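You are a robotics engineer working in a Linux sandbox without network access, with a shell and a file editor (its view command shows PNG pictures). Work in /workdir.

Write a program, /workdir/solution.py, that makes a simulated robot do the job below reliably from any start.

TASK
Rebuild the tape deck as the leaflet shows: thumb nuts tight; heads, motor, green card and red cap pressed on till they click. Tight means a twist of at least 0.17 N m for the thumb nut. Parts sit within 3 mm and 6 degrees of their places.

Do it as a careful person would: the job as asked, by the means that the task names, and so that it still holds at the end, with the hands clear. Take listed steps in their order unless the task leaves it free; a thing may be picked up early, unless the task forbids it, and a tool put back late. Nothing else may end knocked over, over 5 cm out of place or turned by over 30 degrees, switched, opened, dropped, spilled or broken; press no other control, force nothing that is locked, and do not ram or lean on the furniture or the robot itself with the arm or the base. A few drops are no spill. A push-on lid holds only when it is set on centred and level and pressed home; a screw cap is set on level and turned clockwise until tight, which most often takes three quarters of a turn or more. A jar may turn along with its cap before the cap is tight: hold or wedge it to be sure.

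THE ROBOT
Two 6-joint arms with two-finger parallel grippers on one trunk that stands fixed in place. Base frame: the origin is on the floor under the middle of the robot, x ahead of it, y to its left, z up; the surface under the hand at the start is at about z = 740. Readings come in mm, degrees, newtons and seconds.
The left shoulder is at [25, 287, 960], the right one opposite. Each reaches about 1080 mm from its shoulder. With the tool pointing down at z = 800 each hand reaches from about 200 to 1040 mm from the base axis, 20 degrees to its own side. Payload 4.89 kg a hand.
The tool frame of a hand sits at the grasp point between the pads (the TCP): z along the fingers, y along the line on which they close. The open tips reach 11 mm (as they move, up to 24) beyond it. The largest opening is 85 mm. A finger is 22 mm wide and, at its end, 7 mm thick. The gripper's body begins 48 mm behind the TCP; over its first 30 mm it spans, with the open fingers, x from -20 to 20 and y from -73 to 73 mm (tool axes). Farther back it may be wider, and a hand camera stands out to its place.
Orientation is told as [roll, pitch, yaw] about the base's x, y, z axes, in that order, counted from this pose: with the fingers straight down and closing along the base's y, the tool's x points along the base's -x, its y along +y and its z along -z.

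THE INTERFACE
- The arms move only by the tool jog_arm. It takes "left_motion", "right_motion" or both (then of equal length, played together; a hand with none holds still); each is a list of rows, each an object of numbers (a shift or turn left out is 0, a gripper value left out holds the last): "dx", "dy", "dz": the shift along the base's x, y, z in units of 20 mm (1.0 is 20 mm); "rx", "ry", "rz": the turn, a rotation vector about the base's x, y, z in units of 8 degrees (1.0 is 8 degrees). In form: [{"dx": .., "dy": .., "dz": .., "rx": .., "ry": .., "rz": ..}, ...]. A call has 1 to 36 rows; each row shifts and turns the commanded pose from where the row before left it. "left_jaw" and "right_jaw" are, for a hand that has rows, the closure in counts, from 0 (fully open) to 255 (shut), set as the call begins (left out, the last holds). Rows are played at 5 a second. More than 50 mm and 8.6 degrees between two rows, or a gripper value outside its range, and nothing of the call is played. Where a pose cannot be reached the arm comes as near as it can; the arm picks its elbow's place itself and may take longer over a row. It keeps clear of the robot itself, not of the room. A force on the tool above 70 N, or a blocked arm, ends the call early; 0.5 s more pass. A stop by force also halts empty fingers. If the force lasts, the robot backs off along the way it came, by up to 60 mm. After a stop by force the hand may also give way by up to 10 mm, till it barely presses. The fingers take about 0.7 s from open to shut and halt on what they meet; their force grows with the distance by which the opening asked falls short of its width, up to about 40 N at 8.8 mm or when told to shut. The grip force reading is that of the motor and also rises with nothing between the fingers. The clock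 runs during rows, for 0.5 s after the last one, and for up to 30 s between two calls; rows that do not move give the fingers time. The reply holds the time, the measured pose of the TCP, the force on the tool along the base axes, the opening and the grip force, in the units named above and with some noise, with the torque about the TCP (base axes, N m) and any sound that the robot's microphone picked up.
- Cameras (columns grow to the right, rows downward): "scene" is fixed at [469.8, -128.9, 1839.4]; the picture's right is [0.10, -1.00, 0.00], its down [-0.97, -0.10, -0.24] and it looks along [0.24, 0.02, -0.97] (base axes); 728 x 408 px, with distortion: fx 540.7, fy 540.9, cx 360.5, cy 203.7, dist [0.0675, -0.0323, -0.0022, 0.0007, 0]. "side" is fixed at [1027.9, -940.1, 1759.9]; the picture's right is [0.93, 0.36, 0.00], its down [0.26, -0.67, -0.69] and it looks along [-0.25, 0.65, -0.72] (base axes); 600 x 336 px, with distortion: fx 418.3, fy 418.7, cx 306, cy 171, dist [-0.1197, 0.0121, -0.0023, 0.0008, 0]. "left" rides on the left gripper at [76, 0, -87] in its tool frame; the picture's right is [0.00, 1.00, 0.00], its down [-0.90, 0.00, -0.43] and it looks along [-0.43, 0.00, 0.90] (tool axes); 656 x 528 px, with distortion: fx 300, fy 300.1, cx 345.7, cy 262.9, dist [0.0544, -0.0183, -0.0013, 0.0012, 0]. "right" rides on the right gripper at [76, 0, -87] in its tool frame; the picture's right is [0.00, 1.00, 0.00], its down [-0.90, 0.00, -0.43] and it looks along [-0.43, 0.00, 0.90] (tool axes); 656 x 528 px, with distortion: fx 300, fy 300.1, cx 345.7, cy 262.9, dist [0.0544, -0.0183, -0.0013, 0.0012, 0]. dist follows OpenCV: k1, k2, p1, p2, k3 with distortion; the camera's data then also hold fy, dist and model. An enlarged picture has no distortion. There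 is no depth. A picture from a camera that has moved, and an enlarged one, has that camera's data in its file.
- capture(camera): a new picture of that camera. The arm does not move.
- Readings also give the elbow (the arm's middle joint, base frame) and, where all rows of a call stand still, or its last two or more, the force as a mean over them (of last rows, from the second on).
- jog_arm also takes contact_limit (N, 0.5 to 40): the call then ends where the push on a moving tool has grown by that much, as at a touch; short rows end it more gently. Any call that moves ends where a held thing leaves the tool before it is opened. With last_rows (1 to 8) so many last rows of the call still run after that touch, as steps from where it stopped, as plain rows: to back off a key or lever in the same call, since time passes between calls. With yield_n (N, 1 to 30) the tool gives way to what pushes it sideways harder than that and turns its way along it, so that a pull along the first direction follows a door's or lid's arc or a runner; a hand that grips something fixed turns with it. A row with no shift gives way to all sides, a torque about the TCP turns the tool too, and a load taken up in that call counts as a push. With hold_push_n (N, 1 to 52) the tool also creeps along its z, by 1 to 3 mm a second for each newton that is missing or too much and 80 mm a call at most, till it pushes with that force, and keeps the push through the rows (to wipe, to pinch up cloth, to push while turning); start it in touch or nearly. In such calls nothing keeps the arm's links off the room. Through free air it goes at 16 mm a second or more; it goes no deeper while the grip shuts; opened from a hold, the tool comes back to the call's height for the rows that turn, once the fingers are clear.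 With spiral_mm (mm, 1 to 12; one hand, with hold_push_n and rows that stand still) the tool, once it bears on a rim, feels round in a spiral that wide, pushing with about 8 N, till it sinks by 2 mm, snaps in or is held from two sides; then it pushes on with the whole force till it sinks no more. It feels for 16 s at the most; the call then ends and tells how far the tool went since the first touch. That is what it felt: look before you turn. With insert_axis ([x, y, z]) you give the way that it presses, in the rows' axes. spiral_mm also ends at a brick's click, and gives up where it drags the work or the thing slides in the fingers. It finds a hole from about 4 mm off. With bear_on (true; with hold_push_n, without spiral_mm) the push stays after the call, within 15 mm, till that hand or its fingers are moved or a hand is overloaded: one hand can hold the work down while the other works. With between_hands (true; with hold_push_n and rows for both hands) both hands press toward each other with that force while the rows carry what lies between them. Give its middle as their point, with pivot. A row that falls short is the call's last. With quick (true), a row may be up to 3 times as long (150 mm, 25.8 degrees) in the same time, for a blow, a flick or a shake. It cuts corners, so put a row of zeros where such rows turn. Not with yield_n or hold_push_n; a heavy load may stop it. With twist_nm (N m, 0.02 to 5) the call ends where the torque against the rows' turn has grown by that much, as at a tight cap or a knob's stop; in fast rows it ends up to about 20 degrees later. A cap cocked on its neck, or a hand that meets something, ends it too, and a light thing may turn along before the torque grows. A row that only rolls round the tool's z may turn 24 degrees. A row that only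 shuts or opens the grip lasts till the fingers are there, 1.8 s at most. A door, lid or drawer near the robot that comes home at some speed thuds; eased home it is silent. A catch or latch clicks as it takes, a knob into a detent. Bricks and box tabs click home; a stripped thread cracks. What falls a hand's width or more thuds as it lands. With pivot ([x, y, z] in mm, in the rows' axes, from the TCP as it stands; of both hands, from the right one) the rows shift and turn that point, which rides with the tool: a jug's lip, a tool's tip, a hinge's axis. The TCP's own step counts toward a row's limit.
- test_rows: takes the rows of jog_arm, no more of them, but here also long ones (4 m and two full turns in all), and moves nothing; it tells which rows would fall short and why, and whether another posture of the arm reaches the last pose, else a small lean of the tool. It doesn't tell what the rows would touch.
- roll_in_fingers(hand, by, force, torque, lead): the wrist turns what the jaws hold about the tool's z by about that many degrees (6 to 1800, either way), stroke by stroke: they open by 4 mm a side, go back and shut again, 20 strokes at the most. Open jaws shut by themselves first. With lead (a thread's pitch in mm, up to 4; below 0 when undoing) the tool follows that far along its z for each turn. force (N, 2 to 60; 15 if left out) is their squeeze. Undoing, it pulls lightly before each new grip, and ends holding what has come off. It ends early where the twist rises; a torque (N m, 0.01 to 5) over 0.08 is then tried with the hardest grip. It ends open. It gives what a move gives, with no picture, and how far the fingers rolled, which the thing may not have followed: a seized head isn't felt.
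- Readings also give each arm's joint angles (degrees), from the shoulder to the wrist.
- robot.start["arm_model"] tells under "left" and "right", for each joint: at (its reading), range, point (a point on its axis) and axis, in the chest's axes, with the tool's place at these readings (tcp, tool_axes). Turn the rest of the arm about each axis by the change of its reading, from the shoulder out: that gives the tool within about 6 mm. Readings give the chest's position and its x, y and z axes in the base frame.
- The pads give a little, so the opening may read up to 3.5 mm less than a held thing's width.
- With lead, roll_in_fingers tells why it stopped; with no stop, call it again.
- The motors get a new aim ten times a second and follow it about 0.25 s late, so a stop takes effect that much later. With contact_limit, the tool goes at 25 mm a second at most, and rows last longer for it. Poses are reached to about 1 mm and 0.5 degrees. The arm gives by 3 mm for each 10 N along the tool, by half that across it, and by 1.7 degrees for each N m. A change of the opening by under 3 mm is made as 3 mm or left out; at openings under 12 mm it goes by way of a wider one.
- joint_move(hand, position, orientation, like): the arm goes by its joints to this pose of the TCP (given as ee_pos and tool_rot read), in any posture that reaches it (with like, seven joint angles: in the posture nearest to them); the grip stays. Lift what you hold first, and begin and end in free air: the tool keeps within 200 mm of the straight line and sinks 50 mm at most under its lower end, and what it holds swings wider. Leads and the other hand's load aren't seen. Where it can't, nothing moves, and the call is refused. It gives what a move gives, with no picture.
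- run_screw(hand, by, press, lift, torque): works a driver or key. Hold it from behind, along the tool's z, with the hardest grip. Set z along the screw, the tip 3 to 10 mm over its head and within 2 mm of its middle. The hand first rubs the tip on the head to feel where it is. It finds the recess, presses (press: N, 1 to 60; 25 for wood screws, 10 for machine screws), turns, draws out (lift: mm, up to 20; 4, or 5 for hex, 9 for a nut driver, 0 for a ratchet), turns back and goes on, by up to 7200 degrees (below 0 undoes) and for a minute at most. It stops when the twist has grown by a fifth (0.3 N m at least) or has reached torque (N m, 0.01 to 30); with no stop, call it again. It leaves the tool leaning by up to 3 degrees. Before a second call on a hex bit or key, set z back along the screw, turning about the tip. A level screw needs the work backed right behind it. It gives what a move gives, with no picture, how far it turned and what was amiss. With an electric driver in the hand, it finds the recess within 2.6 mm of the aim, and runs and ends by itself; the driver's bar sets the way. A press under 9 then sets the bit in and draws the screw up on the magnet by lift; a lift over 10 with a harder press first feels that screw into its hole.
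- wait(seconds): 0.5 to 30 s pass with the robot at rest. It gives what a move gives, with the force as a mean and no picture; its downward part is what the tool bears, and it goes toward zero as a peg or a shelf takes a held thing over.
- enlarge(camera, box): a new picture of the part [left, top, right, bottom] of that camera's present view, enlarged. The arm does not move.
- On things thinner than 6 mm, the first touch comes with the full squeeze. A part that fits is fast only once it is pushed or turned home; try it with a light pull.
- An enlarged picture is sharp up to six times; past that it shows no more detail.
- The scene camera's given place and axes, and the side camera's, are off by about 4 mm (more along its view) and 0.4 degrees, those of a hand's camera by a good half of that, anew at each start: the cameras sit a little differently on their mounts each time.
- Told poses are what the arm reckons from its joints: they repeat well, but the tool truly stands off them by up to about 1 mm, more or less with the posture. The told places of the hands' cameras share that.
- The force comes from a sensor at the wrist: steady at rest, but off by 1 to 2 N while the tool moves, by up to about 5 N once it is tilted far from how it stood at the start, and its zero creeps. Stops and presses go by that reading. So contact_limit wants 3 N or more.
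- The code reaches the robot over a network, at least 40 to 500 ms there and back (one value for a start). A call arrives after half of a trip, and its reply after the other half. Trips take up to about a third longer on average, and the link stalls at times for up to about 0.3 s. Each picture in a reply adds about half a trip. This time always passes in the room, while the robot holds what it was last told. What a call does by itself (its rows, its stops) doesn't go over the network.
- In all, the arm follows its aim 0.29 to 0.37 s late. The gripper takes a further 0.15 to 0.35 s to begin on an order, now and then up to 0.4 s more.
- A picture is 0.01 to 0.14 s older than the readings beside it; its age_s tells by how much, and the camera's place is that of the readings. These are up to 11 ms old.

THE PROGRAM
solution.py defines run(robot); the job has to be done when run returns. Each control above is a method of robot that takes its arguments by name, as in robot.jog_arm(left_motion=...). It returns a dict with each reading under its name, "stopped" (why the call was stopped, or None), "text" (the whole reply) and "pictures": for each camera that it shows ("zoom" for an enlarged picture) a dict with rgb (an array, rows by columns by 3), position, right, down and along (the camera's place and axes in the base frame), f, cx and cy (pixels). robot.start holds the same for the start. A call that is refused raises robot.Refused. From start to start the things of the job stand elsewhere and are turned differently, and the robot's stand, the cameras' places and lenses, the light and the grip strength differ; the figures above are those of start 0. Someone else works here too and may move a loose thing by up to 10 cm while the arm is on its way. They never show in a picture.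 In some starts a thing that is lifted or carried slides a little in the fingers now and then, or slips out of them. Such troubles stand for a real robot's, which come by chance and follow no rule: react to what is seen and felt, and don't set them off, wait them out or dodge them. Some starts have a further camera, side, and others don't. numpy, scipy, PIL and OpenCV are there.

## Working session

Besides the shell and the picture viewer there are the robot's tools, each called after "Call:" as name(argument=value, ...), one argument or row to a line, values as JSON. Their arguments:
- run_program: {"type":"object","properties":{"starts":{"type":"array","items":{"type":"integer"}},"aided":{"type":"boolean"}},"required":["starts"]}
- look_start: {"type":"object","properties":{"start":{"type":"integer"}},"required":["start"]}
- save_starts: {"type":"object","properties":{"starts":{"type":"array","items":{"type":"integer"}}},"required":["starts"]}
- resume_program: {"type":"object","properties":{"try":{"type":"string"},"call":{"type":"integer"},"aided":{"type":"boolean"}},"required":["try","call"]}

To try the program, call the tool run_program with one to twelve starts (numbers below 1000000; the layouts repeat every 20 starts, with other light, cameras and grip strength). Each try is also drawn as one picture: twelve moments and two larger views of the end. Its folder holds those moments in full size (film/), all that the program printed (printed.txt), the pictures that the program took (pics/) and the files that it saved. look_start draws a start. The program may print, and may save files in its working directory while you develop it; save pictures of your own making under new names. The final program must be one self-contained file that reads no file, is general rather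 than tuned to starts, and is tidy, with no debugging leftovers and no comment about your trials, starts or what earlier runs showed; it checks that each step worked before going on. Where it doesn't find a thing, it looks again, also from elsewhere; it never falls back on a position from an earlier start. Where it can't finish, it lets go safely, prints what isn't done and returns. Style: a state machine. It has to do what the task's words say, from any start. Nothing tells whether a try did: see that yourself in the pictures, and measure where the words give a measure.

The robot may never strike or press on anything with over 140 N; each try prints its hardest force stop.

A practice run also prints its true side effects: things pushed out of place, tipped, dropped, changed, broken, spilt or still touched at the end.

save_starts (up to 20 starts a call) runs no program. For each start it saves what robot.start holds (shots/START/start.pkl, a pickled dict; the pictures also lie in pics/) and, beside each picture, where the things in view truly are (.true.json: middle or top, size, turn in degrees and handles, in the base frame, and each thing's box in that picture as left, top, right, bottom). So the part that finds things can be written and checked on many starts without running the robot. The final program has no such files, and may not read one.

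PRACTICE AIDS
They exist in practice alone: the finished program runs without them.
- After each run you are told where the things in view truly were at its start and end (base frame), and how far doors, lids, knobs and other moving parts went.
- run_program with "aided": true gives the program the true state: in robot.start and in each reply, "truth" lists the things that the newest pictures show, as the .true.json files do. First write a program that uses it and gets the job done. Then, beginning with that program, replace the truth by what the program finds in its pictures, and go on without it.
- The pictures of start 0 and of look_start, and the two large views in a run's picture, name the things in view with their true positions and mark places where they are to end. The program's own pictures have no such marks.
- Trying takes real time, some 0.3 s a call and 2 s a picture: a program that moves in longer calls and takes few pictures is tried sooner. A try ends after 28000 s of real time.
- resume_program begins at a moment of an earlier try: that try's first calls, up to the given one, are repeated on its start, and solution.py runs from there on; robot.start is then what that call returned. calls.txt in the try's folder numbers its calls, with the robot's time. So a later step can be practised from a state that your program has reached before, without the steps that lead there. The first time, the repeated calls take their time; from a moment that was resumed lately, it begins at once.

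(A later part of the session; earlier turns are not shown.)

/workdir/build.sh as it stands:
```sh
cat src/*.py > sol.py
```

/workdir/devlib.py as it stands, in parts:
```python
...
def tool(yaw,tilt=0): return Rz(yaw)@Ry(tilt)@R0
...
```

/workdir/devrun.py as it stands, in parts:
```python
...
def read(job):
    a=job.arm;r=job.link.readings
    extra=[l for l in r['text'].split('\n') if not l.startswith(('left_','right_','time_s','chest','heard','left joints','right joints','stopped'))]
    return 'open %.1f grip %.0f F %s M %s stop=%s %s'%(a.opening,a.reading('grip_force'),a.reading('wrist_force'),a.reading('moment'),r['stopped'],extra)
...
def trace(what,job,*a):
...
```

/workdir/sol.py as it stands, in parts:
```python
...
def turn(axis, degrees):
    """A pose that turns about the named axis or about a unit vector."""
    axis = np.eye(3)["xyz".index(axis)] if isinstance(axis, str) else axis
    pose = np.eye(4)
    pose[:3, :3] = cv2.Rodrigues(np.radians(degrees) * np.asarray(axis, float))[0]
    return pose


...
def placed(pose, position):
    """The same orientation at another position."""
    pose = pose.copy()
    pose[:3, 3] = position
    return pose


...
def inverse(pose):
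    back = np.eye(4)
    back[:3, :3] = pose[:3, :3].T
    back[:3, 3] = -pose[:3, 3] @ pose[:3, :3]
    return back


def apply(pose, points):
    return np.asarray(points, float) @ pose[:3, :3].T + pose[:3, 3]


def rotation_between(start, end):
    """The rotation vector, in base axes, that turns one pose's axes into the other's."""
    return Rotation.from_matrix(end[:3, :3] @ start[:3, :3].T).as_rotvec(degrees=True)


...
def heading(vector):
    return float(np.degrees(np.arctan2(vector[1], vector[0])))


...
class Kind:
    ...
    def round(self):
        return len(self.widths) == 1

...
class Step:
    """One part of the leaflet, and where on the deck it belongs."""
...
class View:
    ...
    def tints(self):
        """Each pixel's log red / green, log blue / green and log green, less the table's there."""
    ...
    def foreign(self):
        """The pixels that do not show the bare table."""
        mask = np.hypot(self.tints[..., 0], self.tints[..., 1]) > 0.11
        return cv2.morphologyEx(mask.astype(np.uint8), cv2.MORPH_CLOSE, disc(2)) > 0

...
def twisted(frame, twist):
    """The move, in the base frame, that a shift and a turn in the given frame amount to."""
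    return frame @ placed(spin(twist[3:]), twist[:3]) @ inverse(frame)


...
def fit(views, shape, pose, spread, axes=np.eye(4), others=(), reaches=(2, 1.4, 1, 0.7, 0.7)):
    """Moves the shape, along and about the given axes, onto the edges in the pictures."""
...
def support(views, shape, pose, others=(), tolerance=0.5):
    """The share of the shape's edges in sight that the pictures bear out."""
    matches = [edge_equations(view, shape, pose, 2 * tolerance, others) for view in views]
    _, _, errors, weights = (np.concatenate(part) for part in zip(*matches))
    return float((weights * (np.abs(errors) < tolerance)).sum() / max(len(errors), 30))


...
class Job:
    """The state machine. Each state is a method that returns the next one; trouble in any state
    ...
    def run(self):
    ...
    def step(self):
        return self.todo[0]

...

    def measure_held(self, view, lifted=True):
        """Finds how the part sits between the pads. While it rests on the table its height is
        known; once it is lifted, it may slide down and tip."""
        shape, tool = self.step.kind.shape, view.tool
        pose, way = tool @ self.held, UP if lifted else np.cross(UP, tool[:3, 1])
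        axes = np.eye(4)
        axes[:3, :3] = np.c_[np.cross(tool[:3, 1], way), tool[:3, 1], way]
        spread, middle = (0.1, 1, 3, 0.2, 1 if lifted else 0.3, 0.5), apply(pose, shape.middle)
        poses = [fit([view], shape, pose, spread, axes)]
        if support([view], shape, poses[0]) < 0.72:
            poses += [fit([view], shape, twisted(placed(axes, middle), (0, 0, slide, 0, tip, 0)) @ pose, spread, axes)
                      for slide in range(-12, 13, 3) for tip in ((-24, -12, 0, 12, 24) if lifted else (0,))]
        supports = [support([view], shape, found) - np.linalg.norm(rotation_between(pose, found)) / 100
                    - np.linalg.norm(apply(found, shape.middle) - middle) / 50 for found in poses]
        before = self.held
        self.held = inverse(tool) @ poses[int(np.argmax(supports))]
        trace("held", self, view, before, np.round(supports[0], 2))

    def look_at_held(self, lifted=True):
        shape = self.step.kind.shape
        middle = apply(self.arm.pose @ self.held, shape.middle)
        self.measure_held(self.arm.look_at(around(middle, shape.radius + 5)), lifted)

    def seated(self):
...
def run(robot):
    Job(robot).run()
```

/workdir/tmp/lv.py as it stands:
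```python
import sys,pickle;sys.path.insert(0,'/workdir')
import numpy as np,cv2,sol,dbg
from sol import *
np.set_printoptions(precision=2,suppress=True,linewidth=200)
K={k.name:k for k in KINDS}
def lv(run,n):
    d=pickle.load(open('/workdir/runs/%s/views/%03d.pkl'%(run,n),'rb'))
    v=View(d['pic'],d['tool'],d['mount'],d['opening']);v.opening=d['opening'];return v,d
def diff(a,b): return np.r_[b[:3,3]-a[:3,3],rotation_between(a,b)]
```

View /workdir/tmp/o.png

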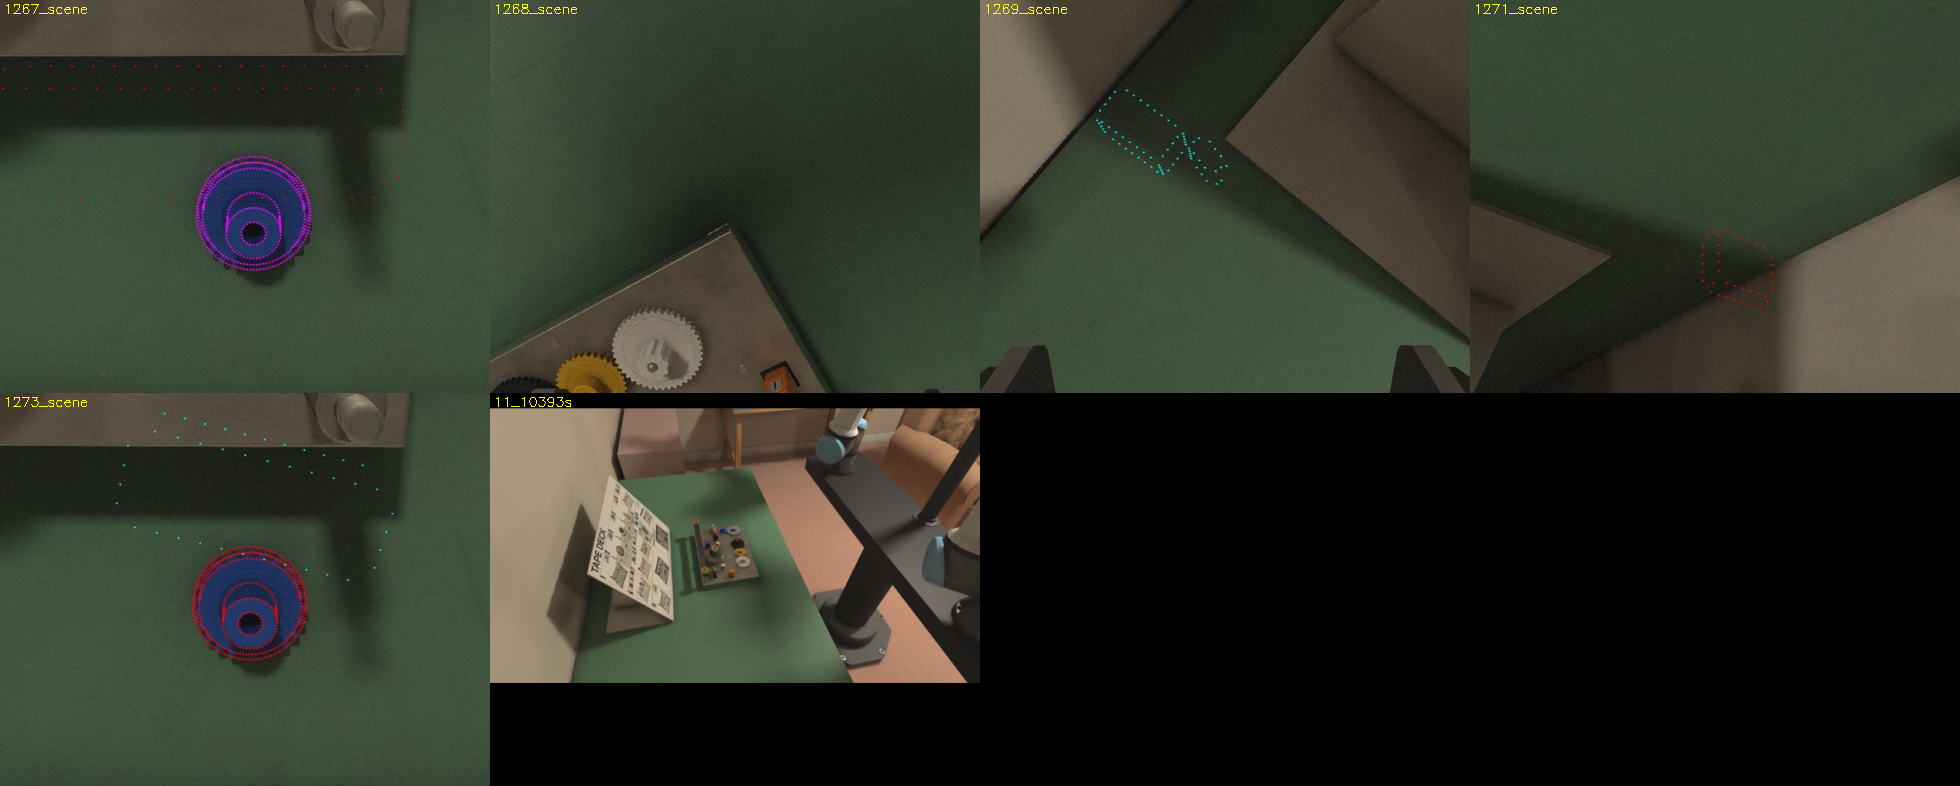

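```bash
cd /workdir/tmp && cat > sh.py <<'E'
from lv import *
import glob
def stats(run,n):
    v,d=lv(run,n)
    t=v.tints;g=np.log(cv2.GaussianBlur(v.rgb,(0,0),1.2)+6)[...,1]
    near=(np.abs(t[...,0])<0.17)&(np.abs(t[...,1])<0.2)
    out=[]
    for lo in np.arange(3.0,5.0,0.2):
        m=near&(g>lo)&(g<lo+.2)
        if m.sum()>1500: out.append('%.1f:(%.2f %.2f s%.2f)'%(lo,np.median(t[m][:,0]),np.median(t[m][:,1]),t[m][:,0].std()))
    print(run[-2:],n,' '.join(out), 'rgb',np.median(v.rgb[~v.foreign],0))
stats('019_start46',1267);stats('019_start46',1269);stats('019_start46',1271)
for s in (40,41,42,43,44):
    fs=[int(f.split('/')[-1][:3]) for f in sorted(glob.glob('/workdir/runs/019_start%d/dbg/*scene*'%s))]
    for n in fs[3:20:8]: stats('019_start%d'%s,n)
E
python3 sh.py
```

```text
46 1267 3.4:(0.13 0.05 s0.02) 3.6:(0.10 0.03 s0.02) 3.8:(0.08 0.02 s0.02) 4.0:(0.04 0.01 s0.02) 4.2:(0.01 0.01 s0.02) 4.4:(-0.01 -0.01 s0.02) rgb [60. 78. 58.]
46 1269 3.6:(0.10 0.04 s0.02) 3.8:(0.08 0.00 s0.02) 4.0:(0.05 0.00 s0.02) 4.2:(0.02 0.00 s0.02) 4.4:(-0.01 -0.00 s0.02) rgb [61. 78. 57.]
46 1271 3.4:(0.14 0.06 s0.02) 3.6:(0.11 0.02 s0.02) 3.8:(0.09 0.01 s0.02) 4.0:(0.05 0.01 s0.02) 4.2:(-0.01 -0.00 s0.02) rgb [54. 70. 50.]
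40 32 3.8:(0.06 0.01 s0.02) 4.0:(0.03 -0.01 s0.01) 4.2:(0.01 -0.00 s0.02) 4.4:(-0.01 0.00 s0.02) 4.6:(-0.02 0.00 s0.01) rgb [63. 76. 58.]
40 69 4.0:(0.05 0.02 s0.02) 4.2:(0.02 0.01 s0.02) 4.4:(-0.01 -0.00 s0.01) 4.6:(-0.01 -0.01 s0.01) rgb [62. 79. 59.]
40 109 3.8:(0.06 0.03 s0.03) 4.0:(0.03 0.01 s0.02) 4.2:(0.00 0.00 s0.02) 4.4:(-0.00 -0.00 s0.02) rgb [67. 85. 63.]
41 28 3.8:(0.06 0.03 s0.02) 4.0:(0.04 0.00 s0.04) 4.2:(0.02 0.02 s0.02) 4.4:(-0.01 -0.01 s0.02) 4.6:(-0.04 -0.02 s0.01) rgb [61. 76. 58.]
41 72 4.0:(0.09 0.05 s0.03) 4.2:(0.07 0.06 s0.03) 4.4:(0.05 0.02 s0.03) 4.6:(0.01 -0.00 s0.02) 4.8:(-0.01 0.00 s0.02) rgb [ 90. 114.  83.]
41 96 4.2:(0.07 0.06 s0.03) 4.4:(0.03 0.00 s0.03) 4.6:(0.00 -0.00 s0.02) 4.8:(-0.01 0.01 s0.02) rgb [ 87. 111.  81.]
42 20 4.0:(0.03 -0.02 s0.06) 4.2:(0.02 0.02 s0.02) 4.4:(-0.00 -0.00 s0.02) 4.6:(-0.02 -0.02 s0.01) rgb [62. 79. 61.]
43 28 4.0:(0.04 0.00 s0.03) 4.2:(0.04 0.03 s0.03) 4.4:(0.00 -0.00 s0.02) 4.6:(-0.02 -0.00 s0.02) rgb [68. 87. 67.]
43 66 4.0:(0.05 0.03 s0.02) 4.2:(0.01 -0.00 s0.02) 4.4:(0.00 -0.00 s0.02) 4.6:(-0.01 0.00 s0.01) rgb [66. 87. 66.]
43 110 4.2:(0.03 0.01 s0.02) 4.4:(0.01 -0.00 s0.01) 4.6:(-0.00 0.00 s0.02) 4.8:(-0.01 -0.01 s0.01) rgb [ 81. 107.  84.]
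44 28 4.0:(0.04 0.00 s0.03) 4.2:(0.01 -0.01 s0.03) 4.4:(0.00 -0.01 s0.03) 4.6:(-0.01 0.01 s0.02) rgb [77. 98. 75.]
44 80 4.0:(0.03 -0.01 s0.02) 4.2:(0.01 -0.02 s0.02) 4.4:(-0.01 -0.01 s0.01) 4.6:(0.00 0.01 s0.02) rgb [ 82. 100.  78.]
44 128 4.2:(0.00 -0.02 s0.02) 4.4:(-0.00 -0.00 s0.02) 4.6:(0.00 0.02 s0.01) rgb [66. 84. 64.]
```

```bash
cd /workdir && cp sol.py tmp/sol_old.py && cat > ed.py <<'E'
class Ed:
    def __init__(s,p): s.p='/workdir/'+p;s.s=open(s.p).read()
    def rep(s,a,b):
        assert s.s.count(a)==1,(s.s.count(a),a)
        s.s=s.s.replace(a,b);open(s.p,'w').write(s.s)
    def between(s,a,b,new):
        assert s.s.count(a)==1,(s.s.count(a),a)
        i=s.s.index(a);j=s.s.index(b,i+1);s.s=s.s[:i]+new+s.s[j:];open(s.p,'w').write(s.s)
E
python3 - <<'E'
from ed import Ed
e=Ed('src/30_vision.py')
e.rep('''        """The pixels that do not show the bare table."""
        mask = np.hypot(self.tints[..., 0], self.tints[..., 1]) > 0.11
''','''        """The pixels that do not show the bare table, which looks less green in the shade."""
        shade = np.minimum(self.tints[..., 2], 0)
        mask = np.hypot(self.tints[..., 0] + 0.1 * shade, self.tints[..., 1] + 0.04 * shade) > 0.11
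''')
e=Ed('src/70_job.py')
e.between('    def measure_held(','    def look_at_held','''    def measure_held(self, view, lifted=True):
        """Finds how the part sits between the pads. While it rests on the table its height is
        known; once it is lifted, it either stays as it was or has slid down or tipped."""
        shape, pose = self.step.kind.shape, view.tool @ self.held
        axes = placed(turn("z", heading(view.tool[:3, 1]) - 90), apply(pose, shape.middle))

        def tried(level, down, tip, spread):
            found = fit([view], shape, twisted(axes, (level, 0, -down, 0, tip, 0)) @ pose, spread, axes)
            moved, turned = apply(found, shape.middle) - axes[:3, 3], rotation_between(pose, found)
            doubt = np.linalg.norm(moved) / 100 + np.linalg.norm(turned) / 200 + (moved[2] > 0.5)
            return support([view], shape, found) - doubt, found

        if lifted:
            score, same = tried(0, 0, 0, (0.1, 0.3, 0.03, 0.03, 0.03, 0.1))
            guesses = [(score + 0.06, same)] + [tried(0, down, tip, (0.1, 0.3, 3, 0.03, 2, 0.1))
                                                for down in (0, 3, 6, 9) for tip in range(-24, 25, 8)]
        else:
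            guesses = [tried(level, 0, 0, (3, 1, 0.05, 0.1, 0.1, 0.5)) for level in range(-12, 13, 3)]
        before = self.held
        self.held = inverse(view.tool) @ max(guesses, key=lambda guess: guess[0])[1]
        trace("held", self, view, before, np.round([guesses[0][0], max(guess[0] for guess in guesses[1:])], 2))

''')
E
sh build.sh; cat > tmp/t_held.py <<'E'
from lv import *
import glob,time,collections
LOGS=[];sol.trace=lambda *a:LOGS.append(a)
def ortho(p):
    p=p.copy();p[:3,:3]=Rotation.from_matrix(p[:3,:3]).as_matrix();return p
res=collections.defaultdict(list)
for run in sys.argv[1:]:
    L=open('/workdir/runs/%s/log.txt'%run).read().split('\n');st='';cnt=collections.Counter();prev=None
    for l in L:
        if l.startswith('=='): st=l.split()[1]
        if ' held [' not in l: continue
        n=int(l.split()[0][1:])
        v,d=lv(run,n);cnt[d['kind']]+=1
        if cnt[d['kind']]>10: continue
        j=Job.__new__(Job);j.todo=[Step(K[d['kind']],(0,0,0),0)];lifted=st!='pick'
        j.held=prev if lifted else ortho(d['before']);b=j.held;t=time.time();j.measure_held(v,lifted);prev=j.held
        df=diff(b,j.held);sc=LOGS[-1][-1]
        if lifted:
            sh=j.step.kind.shape;fr=fit([v],sh,v.tool@b,(.1,.3,3,.03,.03,.1));res[d['kind']].append(((fr[2,3]-(v.tool@b)[2,3]),sc[0]-sc[1]))
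        if np.abs(df).max()>1.2: print(run[-2:],n,st,d['kind'][:10],df,sc,'%.1fs'%(time.time()-t))
for k,r in res.items():
    r=np.array(r);print(k[:10],'dz',np.sort(r[:,0]).round(1)[[0,len(r)//2,-1]],'margin',np.sort(r[:,1])[:4])
E
cd tmp; python3 t_held.py 019_start40 019_start41 019_start42 019_start43 019_start44 019_start46
```

```text
40 13 aim dull drum  [-0.03  0.09  2.76 -0.   -0.13 -0.  ] [0.53 0.91] 0.2s
40 41 set_aside guide roll [ 1.31  0.01 -0.21 -0.    7.27  0.01] [0.5  0.56] 0.2s
40 70 pick erase head [-2.39 -0.02  2.39 -0.   -0.   -0.  ] [0.27 0.92] 0.1s
40 90 pick green card [-3.16  0.58  1.82  0.02 -0.01  0.04] [0.05 0.78] 0.1s
41 243 pick green card [ 1.72 -0.23 -2.04 -0.01  0.01 -0.01] [0.32 0.7 ] 0.1s
41 244 set_aside green card [-2.58 -0.03  1.95  0.   -1.79 -0.  ] [0.78 0.9 ] 0.3s
41 254 set_aside motor [-0.36  0.    0.43  0.   -1.95  0.  ] [0.68 0.93] 0.2s
42 56 pick audio head [-2.96 -0.21  2.95 -0.01 -0.01 -0.01] [0.46 0.93] 0.1s
43 91 pick green card [ 1.26  0.31  1.51  0.05 -0.   -0.04] [0.1  0.63] 0.1s
43 102 set_aside motor [-0.4   0.06  0.54  0.01 -2.32  0.01] [0.72 0.88] 0.2s
43 105 aim motor [-0.27 -0.03  2.43 -0.   -0.92 -0.01] [0.49 0.86] 0.2s
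44 95 pick green card [ 1.69 -0.21  2.   -0.   -0.   -0.  ] [0.07 0.65] 0.1s
44 105 pick motor [-2.78 -0.1   2.76 -0.03 -0.   -0.03] [0.51 0.85] 0.1s
46 57 pick audio head [-1.29  0.12  0.01  0.    0.   -0.01] [0.08 0.77] 0.1s
46 58 set_aside audio head [-0.02  0.04 -0.51 -0.    1.64 -0.  ] [0.8 0.8] 0.2s
46 1227 pick green card [ 1.54 -0.02  1.86 -0.03  0.    0.02] [0.15 0.66] 0.1s
46 1238 set_aside motor [ 1.93  0.02 -0.9   0.01  7.02  0.01] [0.73 0.79] 0.2s
dull drum  dz [-2.7  0.1  0.6] margin [-0.38 -0.08 -0.01  0.06]
shiny drum dz [-0.4 -0.1 -0. ] margin [-0.02  0.05  0.06  0.06]
thumb nut dz [-0.2 -0.1  0. ] margin [0.05 0.05 0.05 0.06]
pinch roll dz [-0.2 -0.1 -0.1] margin [0.04 0.06 0.07 0.07]
guide roll dz [-0.4 -0.1  1.1] margin [-0.06 -0.03 -0.02 -0.01]
audio head dz [-0.3 -0.   1. ] margin [-0.05 -0.01  0.    0.  ]
erase head dz [-0.3 -0.1  0.2] margin [-0.03  0.03  0.05  0.05]
red cap dz [-0.3 -0.2 -0. ] margin [0.06 0.06 0.06 0.06]
green card dz [-1.9 -0.1  0.5] margin [-0.12  0.    0.03  0.06]
motor dz [-2.6 -0.2 -0.1] margin [-0.37 -0.25 -0.16 -0.08]
black reel dz [-0.3 -0.1  0. ] margin [0.06 0.06 0.06 0.07]
idler gear dz [-0.7 -0.4 -0.2] margin [0.04 0.04 0.05 0.06]
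white reel dz [-0.3 -0.1  0. ] margin [0.04 0.05 0.05 0.06]
small gear dz [-0.2 -0.1  0.1] margin [0.03 0.03 0.05 0.07]
large cam  dz [-0.6 -0.5 -0.2] margin [0.03 0.04 0.04 0.05]
bridge bar dz [-0.2  1.2  2.1] margin [0.04 0.06 0.07 0.07]
```

```bash
cd /workdir && ls && wc -l src/*.py
```

```text
__pycache__
an.py
build.sh
dbg.py
devlib.py
devrun.py
ed.py
f.sh
fitch.py
fitch2.py
fitch3.py
fitp.py
geo.py
lg.sh
mont.py
pics
runs
shots
sol.py
solution.py
src
start0
tmp
  171 src/10_base.py
  133 src/20_things.py
  251 src/30_vision.py
  260 src/40_scene.py
  151 src/50_arm.py
  194 src/60_plan.py
  390 src/70_job.py
 1550 total
```

```bash
cd /workdir && cat src/70_job.py
```

```text
# ---------------------------------------------------------------- the job

SURVEY = ((500, 330, 0), (780, 330, 0), (790, 420, 20), (690, 40, 0), (500, 40, 0))
SURVEY_HEIGHT = 1080
SURVEY_BOXES = ((0, 0, 370, 298), (286, 0, 656, 298))
SETBACKS = 10           # allowed for one step
TIGHT = 0.17            # N m


def around(point, reach):
    return point + reach * np.array([[1, 1, 0], [1, -1, 0], [-1, 1, 0], [-1, -1, 0]])


class Job:
    """The state machine. Each state is a method that returns the next one; trouble in any state
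    leads to recover."""

    def __init__(self, robot):
        self.link = Link(robot)
        self.arms = [Arm(self.link, name) for name in HANDS]
        self.scene = None
        self.todo = list(STEPS)
        self.plan = None
        self.held = None        # the held part's pose in the tool's frame
        self.leads = []         # (spot, reach) pairs where a missing part may be
        self.setbacks = []

    def run(self):
        state = self.survey
        while state:
            trace("state", self, state)
            try:
                state = state()
            except Trouble as trouble:
                trace("trouble", self, trouble)
                self.setbacks.append(str(trouble))
                state = self.recover if len(self.setbacks) < SETBACKS else self.give_up

    @property
    def step(self):
        return self.todo[0]

    @property
    def arm(self):
        return self.plan.arm

    # ------------------------------------------------------------ getting about and looking

    def space(self):
        return Space(self.scene.fixtures() + placements(self.scene.loose) if self.scene else [])

    def travel(self, arm, goal, opening=None):
        """Takes the tool to the goal by a free way, with the other arm out of the way."""
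        space = self.space()
        for other in self.arms:
            if other is not arm and distance(other.pose[:3, 3], other.parking[:3, 3]) > 20:
                other.follow(space.route(other, other.parking, other.opening))
        load = np.zeros((0, 3)) if self.held is None else apply(self.held, self.step.kind.shape.outline)
        way = space.route(arm, goal, max(arm.opening, opening or 0), load)
        arm.follow(way, **(arm.jaws(opening) if opening else {}))

    def look_down(self, spot, reach, arms, twist=0):
        """A view of the table within reach of the spot, from as steeply above as a hand gets."""
        spot, space, options = np.array([*spot[:2], TABLE]), self.space(), []
        for arm, lean, aside in product(arms, (0, -15, 15, -30, 30, 45), (0, 40, -40, 140, -140)):
            pose = tool_pose(spot, heading(spot - arm.base) + twist + aside, lean) @ shift(0, 0, -100 - reach)
            room = space.room(arm, pose, OPEN)
            if room and room[2] > 20:
                options.append((abs(lean) + max(lean, 0) + abs(aside) / 10
                                + distance(arm.pose[:3, 3], spot) / 50, arm, pose))
        if not options:
            raise Trouble("no camera gets over the spot")
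        _, arm, pose = min(options, key=lambda option: option[0])
        self.travel(arm, pose, OPEN if self.held is None else None)
        return arm.look_at(around(spot, reach))

    def calibrate(self, arm):
        middle, space, views = self.scene.deck[:3, 3], self.space(), []
        for twist, height in ((0, 150), (90, 260), (150, 150), (-90, 260), (-150, 150)):
            pose = tool_pose(middle + height * UP, heading(middle - arm.base) + 10 * arm.side + twist)
            nearer = (arm.base - middle) * (1, 1, 0) / distance(arm.base, middle)
            for back in range(0, 160, 20):
                room = space.room(arm, shift(*back * nearer) @ pose, OPEN)
                if room and room[2] > 20 and room[0].stretch < 800:
                    self.travel(arm, shift(*back * nearer) @ pose)
                    views.append(arm.look_at(apply(self.scene.deck, DECK.outline)))
                    break
        arm.mount, self.scene.deck = calibrate(views, arm.mount, self.scene.deck)
        trace("calibrated", self, arm, views)

    def plan_for(self, thing):
        """Plans the thing's next move; tells whether there is one."""
        plan = Planner(self.scene, self.arms, thing, self.step).plan()
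        self.plan = plan or self.plan
        return plan is not None

    # ------------------------------------------------------------ the part in the hand

    def gripping(self):
        return -3.5 < self.arm.opening - self.plan.width < 2

    def measure_held(self, view, lifted=True):
        """Finds how the part sits between the pads. While it rests on the table its height is
        known; once it is lifted, it either stays as it was or has slid down or tipped."""
        shape, pose = self.step.kind.shape, view.tool @ self.held
        axes = placed(turn("z", heading(view.tool[:3, 1]) - 90), apply(pose, shape.middle))

        def tried(level, down, tip, spread):
            found = fit([view], shape, twisted(axes, (level, 0, -down, 0, tip, 0)) @ pose, spread, axes)
            moved, turned = apply(found, shape.middle) - axes[:3, 3], rotation_between(pose, found)
            doubt = np.linalg.norm(moved) / 100 + np.linalg.norm(turned) / 200 + (moved[2] > 0.5)
            return support([view], shape, found) - doubt, found

        if lifted:
            score, same = tried(0, 0, 0, (0.1, 0.3, 0.03, 0.03, 0.03, 0.1))
            guesses = [(score + 0.06, same)] + [tried(0, down, tip, (0.1, 0.3, 3, 0.03, 2, 0.1))
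                                                for down in (0, 3, 6, 9) for tip in range(-24, 25, 8)]
        else:
            guesses = [tried(level, 0, 0, (3, 1, 0.05, 0.1, 0.1, 0.5)) for level in range(-12, 13, 3)]
        before = self.held
        self.held = inverse(view.tool) @ max(guesses, key=lambda guess: guess[0])[1]
        trace("held", self, view, before, np.round([guesses[0][0], max(guess[0] for guess in guesses[1:])], 2))

    def look_at_held(self, lifted=True):
        shape = self.step.kind.shape
        middle = apply(self.arm.pose @ self.held, shape.middle)
        self.measure_held(self.arm.look_at(around(middle, shape.radius + 5)), lifted)

    def seated(self):
        """The tool's pose that puts the held part at its place."""
        step, tool = self.step, self.plan.put
        tool = spin(-lean_of((tool @ self.held)[:3, 2])) @ tool
        if not step.kind.round:
            skew = heading(self.scene.deck[:3, 0]) - heading((tool @ self.held)[:3, 0])
            tool = turn("z", wrap(2 * skew) / 2) @ tool
        return shift(*(apply(self.scene.deck, step.place) - (tool @ self.held)[:3, 3])) @ tool

    def gap(self):
        """How far the held part is above its place."""
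        return (self.arm.pose @ self.held)[2, 3] - apply(self.scene.deck, self.step.place)[2]

    def let_go(self, rise):
        if self.arm.reading("grip_force") > 5:
            self.arm.set_fingers(self.arm.opening + 8)
        self.held = None
        self.arm.move(raised(self.arm.pose, rise), 20)

    # ------------------------------------------------------------ states: finding

    def survey(self):
        """Looks over the whole table with both hands."""
        views = {arm: [] for arm in self.arms}
        for arm, (x, y, lean) in product(self.arms, SURVEY):
            self.travel(arm, tool_pose((x, y * arm.side, SURVEY_HEIGHT), 0, lean), OPEN)
            views[arm] += [arm.enlarge(box) for box in SURVEY_BOXES]
        every = [view for arm in self.arms for view in views[arm]]
        if self.scene:
            self.scene.deck = self.scene.find_deck(every)
        else:
            self.scene = Scene(every)
            for arm in reversed(self.arms):
                self.calibrate(arm)
                for view in views[arm]:
                    view.mount_on(arm.mount)
        self.scene.loose = []
        self.scene.notice(every)
        self.leads = [(thing.middle, 50) for thing in self.scene.loose if thing.likeness < 0.6]
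        trace("scene", self, every)
        return self.choose

    def choose(self):
        """Picks the part for the next step and plans its move."""
        if not self.todo:
            return self.finish
        place = apply(self.scene.deck, self.step.place)
        things = [thing for thing in self.scene.loose if thing.kind is self.step.kind]
        for thing in sorted(things, key=lambda thing: distance(thing.middle, place) - 1000 * thing.likeness):
            if self.plan_for(thing):
                return self.approach
        return self.search

    def search(self):
        """Follows the next lead to a missing part; when there is none, surveys anew."""
        if not self.leads:
            raise Trouble(f"there is no {self.step.kind.name} that a hand can take")
        spot, reach = self.leads.pop()
        view = self.look_down(spot, reach + 30, self.arms)
        self.scene.notice([view], spot, reach)
        trace("scene", self, [view])
        return self.choose

    def approach(self):
        """Goes over the part and makes sure of it from close by."""
        thing, arm = self.plan.thing, self.arm
        self.travel(arm, raised(self.plan.pick, HOVER), OPEN)
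        view = arm.look_at(around(thing.middle, thing.kind.shape.radius + 35))
        self.scene.loose.remove(thing)
        self.scene.notice([view], thing.middle, 30)
        trace("scene", self, [view])
        for found in self.scene.loose:
            if found.kind is thing.kind and distance(found.middle, thing.middle) < 30:
                return self.pick if self.plan_for(found) else self.choose
        self.leads.append((thing.middle, 130))
        return self.search

    def find_deck(self):
        """Looks for the deck all round where it stood."""
        views = [self.look_down(self.scene.deck[:3, 3], 200, [self.arm], twist) for twist in (0, 100, -100)]
        self.scene.deck = self.scene.find_deck(views)
        trace("found deck", self, self.scene.deck[:3, 3])
        return self.aim

    # ------------------------------------------------------------ states: handling

    def pick(self):
        plan, arm = self.plan, self.arm
        trace("plan", self)
        self.travel(arm, raised(plan.pick, HOVER), plan.opening)
        self.scene.loose.remove(plan.thing)
        self.leads.append((plan.thing.middle, 130))
        arm.move(raised(plan.pick, 36))
        arm.move(plan.pick, 5, contact_limit=6)
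        arm.jog([{}], **arm.jaws(0))
        trace("read", self, "gripped")
        if not self.gripping():
            raise Trouble(f"the fingers missed the {plan.thing.kind.name}")
        self.leads.pop()
        self.held = inverse(arm.pose) @ plan.thing.pose
        self.look_at_held(lifted=False)
        arm.move(raised(plan.pick, HOVER), 20)
        trace("read", self, "lifted")
        return self.aim if plan.mounts else self.set_aside

    def set_aside(self):
        """Sets the part down on the table, to take it again in a better way."""
        plan, arm = self.plan, self.arm
        goal = plan.put @ inverse(plan.pick) @ plan.thing.pose
        self.travel(arm, raised(plan.put, HOVER))
        self.look_at_held()
        put = goal @ inverse(self.held)
        arm.move(raised(put, 15), 20)
        arm.play(arm.line(arm.pose, raised(put, -4), 4), contact_limit=4)
        trace("read", self, "put")
        self.scene.loose.append(Thing(self.step.kind, goal, 1.0))
        self.let_go(HOVER)
        return self.choose

    def aim(self):
        """Holds the part over its place and measures both in one picture."""
        arm, step = self.arm, self.step
        self.travel(arm, raised(self.seated(), step.hover))
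        part = step.kind.shape, arm.pose @ self.held
        view = arm.look_at(np.vstack([around(apply(self.scene.deck, step.place), 45), apply(part[1], part[0].outline)]))
        if not self.gripping():
            raise Trouble(f"the {step.kind.name} slipped")
        self.measure_held(view)
        before = self.scene.deck
        found = self.scene.refit_deck(view, [part])
        trace("deck", self, view, before)
        if not found:
            self.setbacks.append("the chassis has moved")
            return self.find_deck if len(self.setbacks) < SETBACKS else self.give_up
        return self.lower

    def lower(self):
        """Sets the part on its pin; if it bears on the pin's end, feels round for the hole."""
        arm, step, seat = self.arm, self.step, self.seated()
        length = step.pin_top - step.place[2]
        started = length - 1.5 if step.fastening else 2.5
        entry = raised(seat, length + 5)
        arm.move(entry, 20)
        arm.settle(entry)
        trace("seat", self, seat, "entry")
        self.link.clicked = False
        arm.play(arm.line(arm.pose, raised(seat, -2.5), 4), contact_limit=8)
        trace("seat", self, seat, "lowered")
        for _ in range(2):
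            if self.gap() > started and not self.link.clicked:
                arm.jog([{}, {}], hold_push_n=12, spiral_mm=3)
                trace("seat", self, seat, "spiral")
        if self.gap() > max(started + 0.8, length / 2) and not self.link.clicked or not self.gripping():
            raise Trouble(f"the {step.kind.name} does not go on")
        return {"press": self.press, "screw": self.screw}.get(step.fastening, self.release)

    def press(self):
        """Presses harder and harder, till the part clicks."""
        for force in (22, 32, 40):
            if not self.link.clicked:
                self.arm.jog([{}] * 8, hold_push_n=force)
                trace("seat", self, self.seated(), "pushed")
        return self.release

    def screw(self):
        """Runs the nut down till the twist rises, and nips it up."""
        arm, seat = self.arm, self.seated()
        twists = [1.45 * TIGHT, 1.45 * TIGHT, 1.2 * TIGHT, 1.2 * TIGHT]
        while twists and self.gap() > -2.5:
            reply = self.link.call("roll_in_fingers", hand=arm.name, by=1800, torque=1.15 * TIGHT, lead=1.0)
            trace("seat", self, seat, "rolled")
            if reply["stopped"]:
                arm.jog([{"rz": 1.0}] * 3 + [{}])
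                arm.jog([{}], **arm.jaws(0))
                stopped = arm.jog([{"rz": -0.25}] * 12, twist_nm=twists.pop(0))["stopped"]
                trace("seat", self, seat, "nipped")
                if stopped:
                    return self.release
        trace("LOOSE", self)
        return self.release

    def release(self):
        trace("prerelease", self)
        self.let_go(self.step.hover)
        return self.check

    def check(self):
        """Looks whether the part sits at its place, and goes on to the next step if so."""
        step, scene = self.step, self.scene
        place = scene.deck @ shift(*step.place)
        view = self.arm.look_at(around(apply(place, step.kind.shape.middle), max(45, step.kind.shape.radius + 5)))
        before = scene.deck
        scene.refit_deck(view, [(step.kind.shape, place)])
        trace("deck", self, view, before)
        rise = scene.rise(view, step)
        if step.fastening == "press" and not self.link.clicked:
            trace("NOCLICK", self)
            return self.push
        if rise is None or rise > 2.5:
            trace("DOUBT", self, rise)
        scene.mounted.append(self.todo.pop(0))
        self.setbacks = []
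        return self.choose

    def push(self):
        """Presses a part home with the shut fingertips on its top."""
        arm, step = self.arm, self.step
        top = apply(self.scene.deck, step.place) + UP * (step.kind.shape.outline[:, 2].max() + fingertip(0))
        top = tool_pose(top, heading(-arm.pose[:3, 0]))
        arm.move(raised(top, 14), 20, **arm.jaws(0))
        arm.play(arm.line(arm.pose, raised(top, -2), 4), contact_limit=6)
        for force in (30, 52):
            if not self.link.clicked:
                arm.jog([{}] * 10, hold_push_n=force)
                trace("seat", self, top, "pushed top")
        arm.move(raised(top, 40), 20)
        arm.set_fingers(OPEN)
        if not self.link.clicked:
            raise Trouble(f"the {step.kind.name} does not click")
        return self.check

    # ------------------------------------------------------------ states: ending and mending

    def recover(self):
        """Gets the hands clear, and takes the job up again from what is known."""
        if self.held is not None and not self.gripping():
            self.held = None
            self.leads.append((self.arm.pose[:3, 3], 130))
        for arm in self.arms:
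            rise = TABLE + 150 - arm.pose[2, 3]
            if self.held is None and arm.reading("grip_force") > 5:
                arm.set_fingers(arm.opening + 8)
            if rise > 0:
                arm.move(raised(arm.pose, rise), 20)
        if self.held is None:
            return self.search if self.leads else self.survey
        if len(self.setbacks) % 3 == 0:
            self.plan = replace(self.plan, put=self.plan.pick, mounts=False)
        return self.aim if self.plan.mounts else self.set_aside

    def finish(self):
        for arm in self.arms:
            self.travel(arm, arm.parking, OPEN)
        print("The tape deck is rebuilt.")

    def give_up(self):
        """Sets down what is held, and tells what is not done."""
        if self.held is not None and self.gripping():
            self.plan = replace(self.plan, put=self.plan.pick, mounts=False)
            with suppress(Trouble):
                self.arm.move(raised(self.arm.pose, max(5, TABLE + 150 - self.arm.pose[2, 3])), 20)
                self.set_aside()
        with suppress(Trouble):
            if self.plan:
                self.let_go(HOVER)
        print(f"Stopped, because {self.setbacks[-1]}.")
        print("Not mounted:", ", ".join(step.kind.name for step in self.todo))


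def run(robot):
    Job(robot).run()
```

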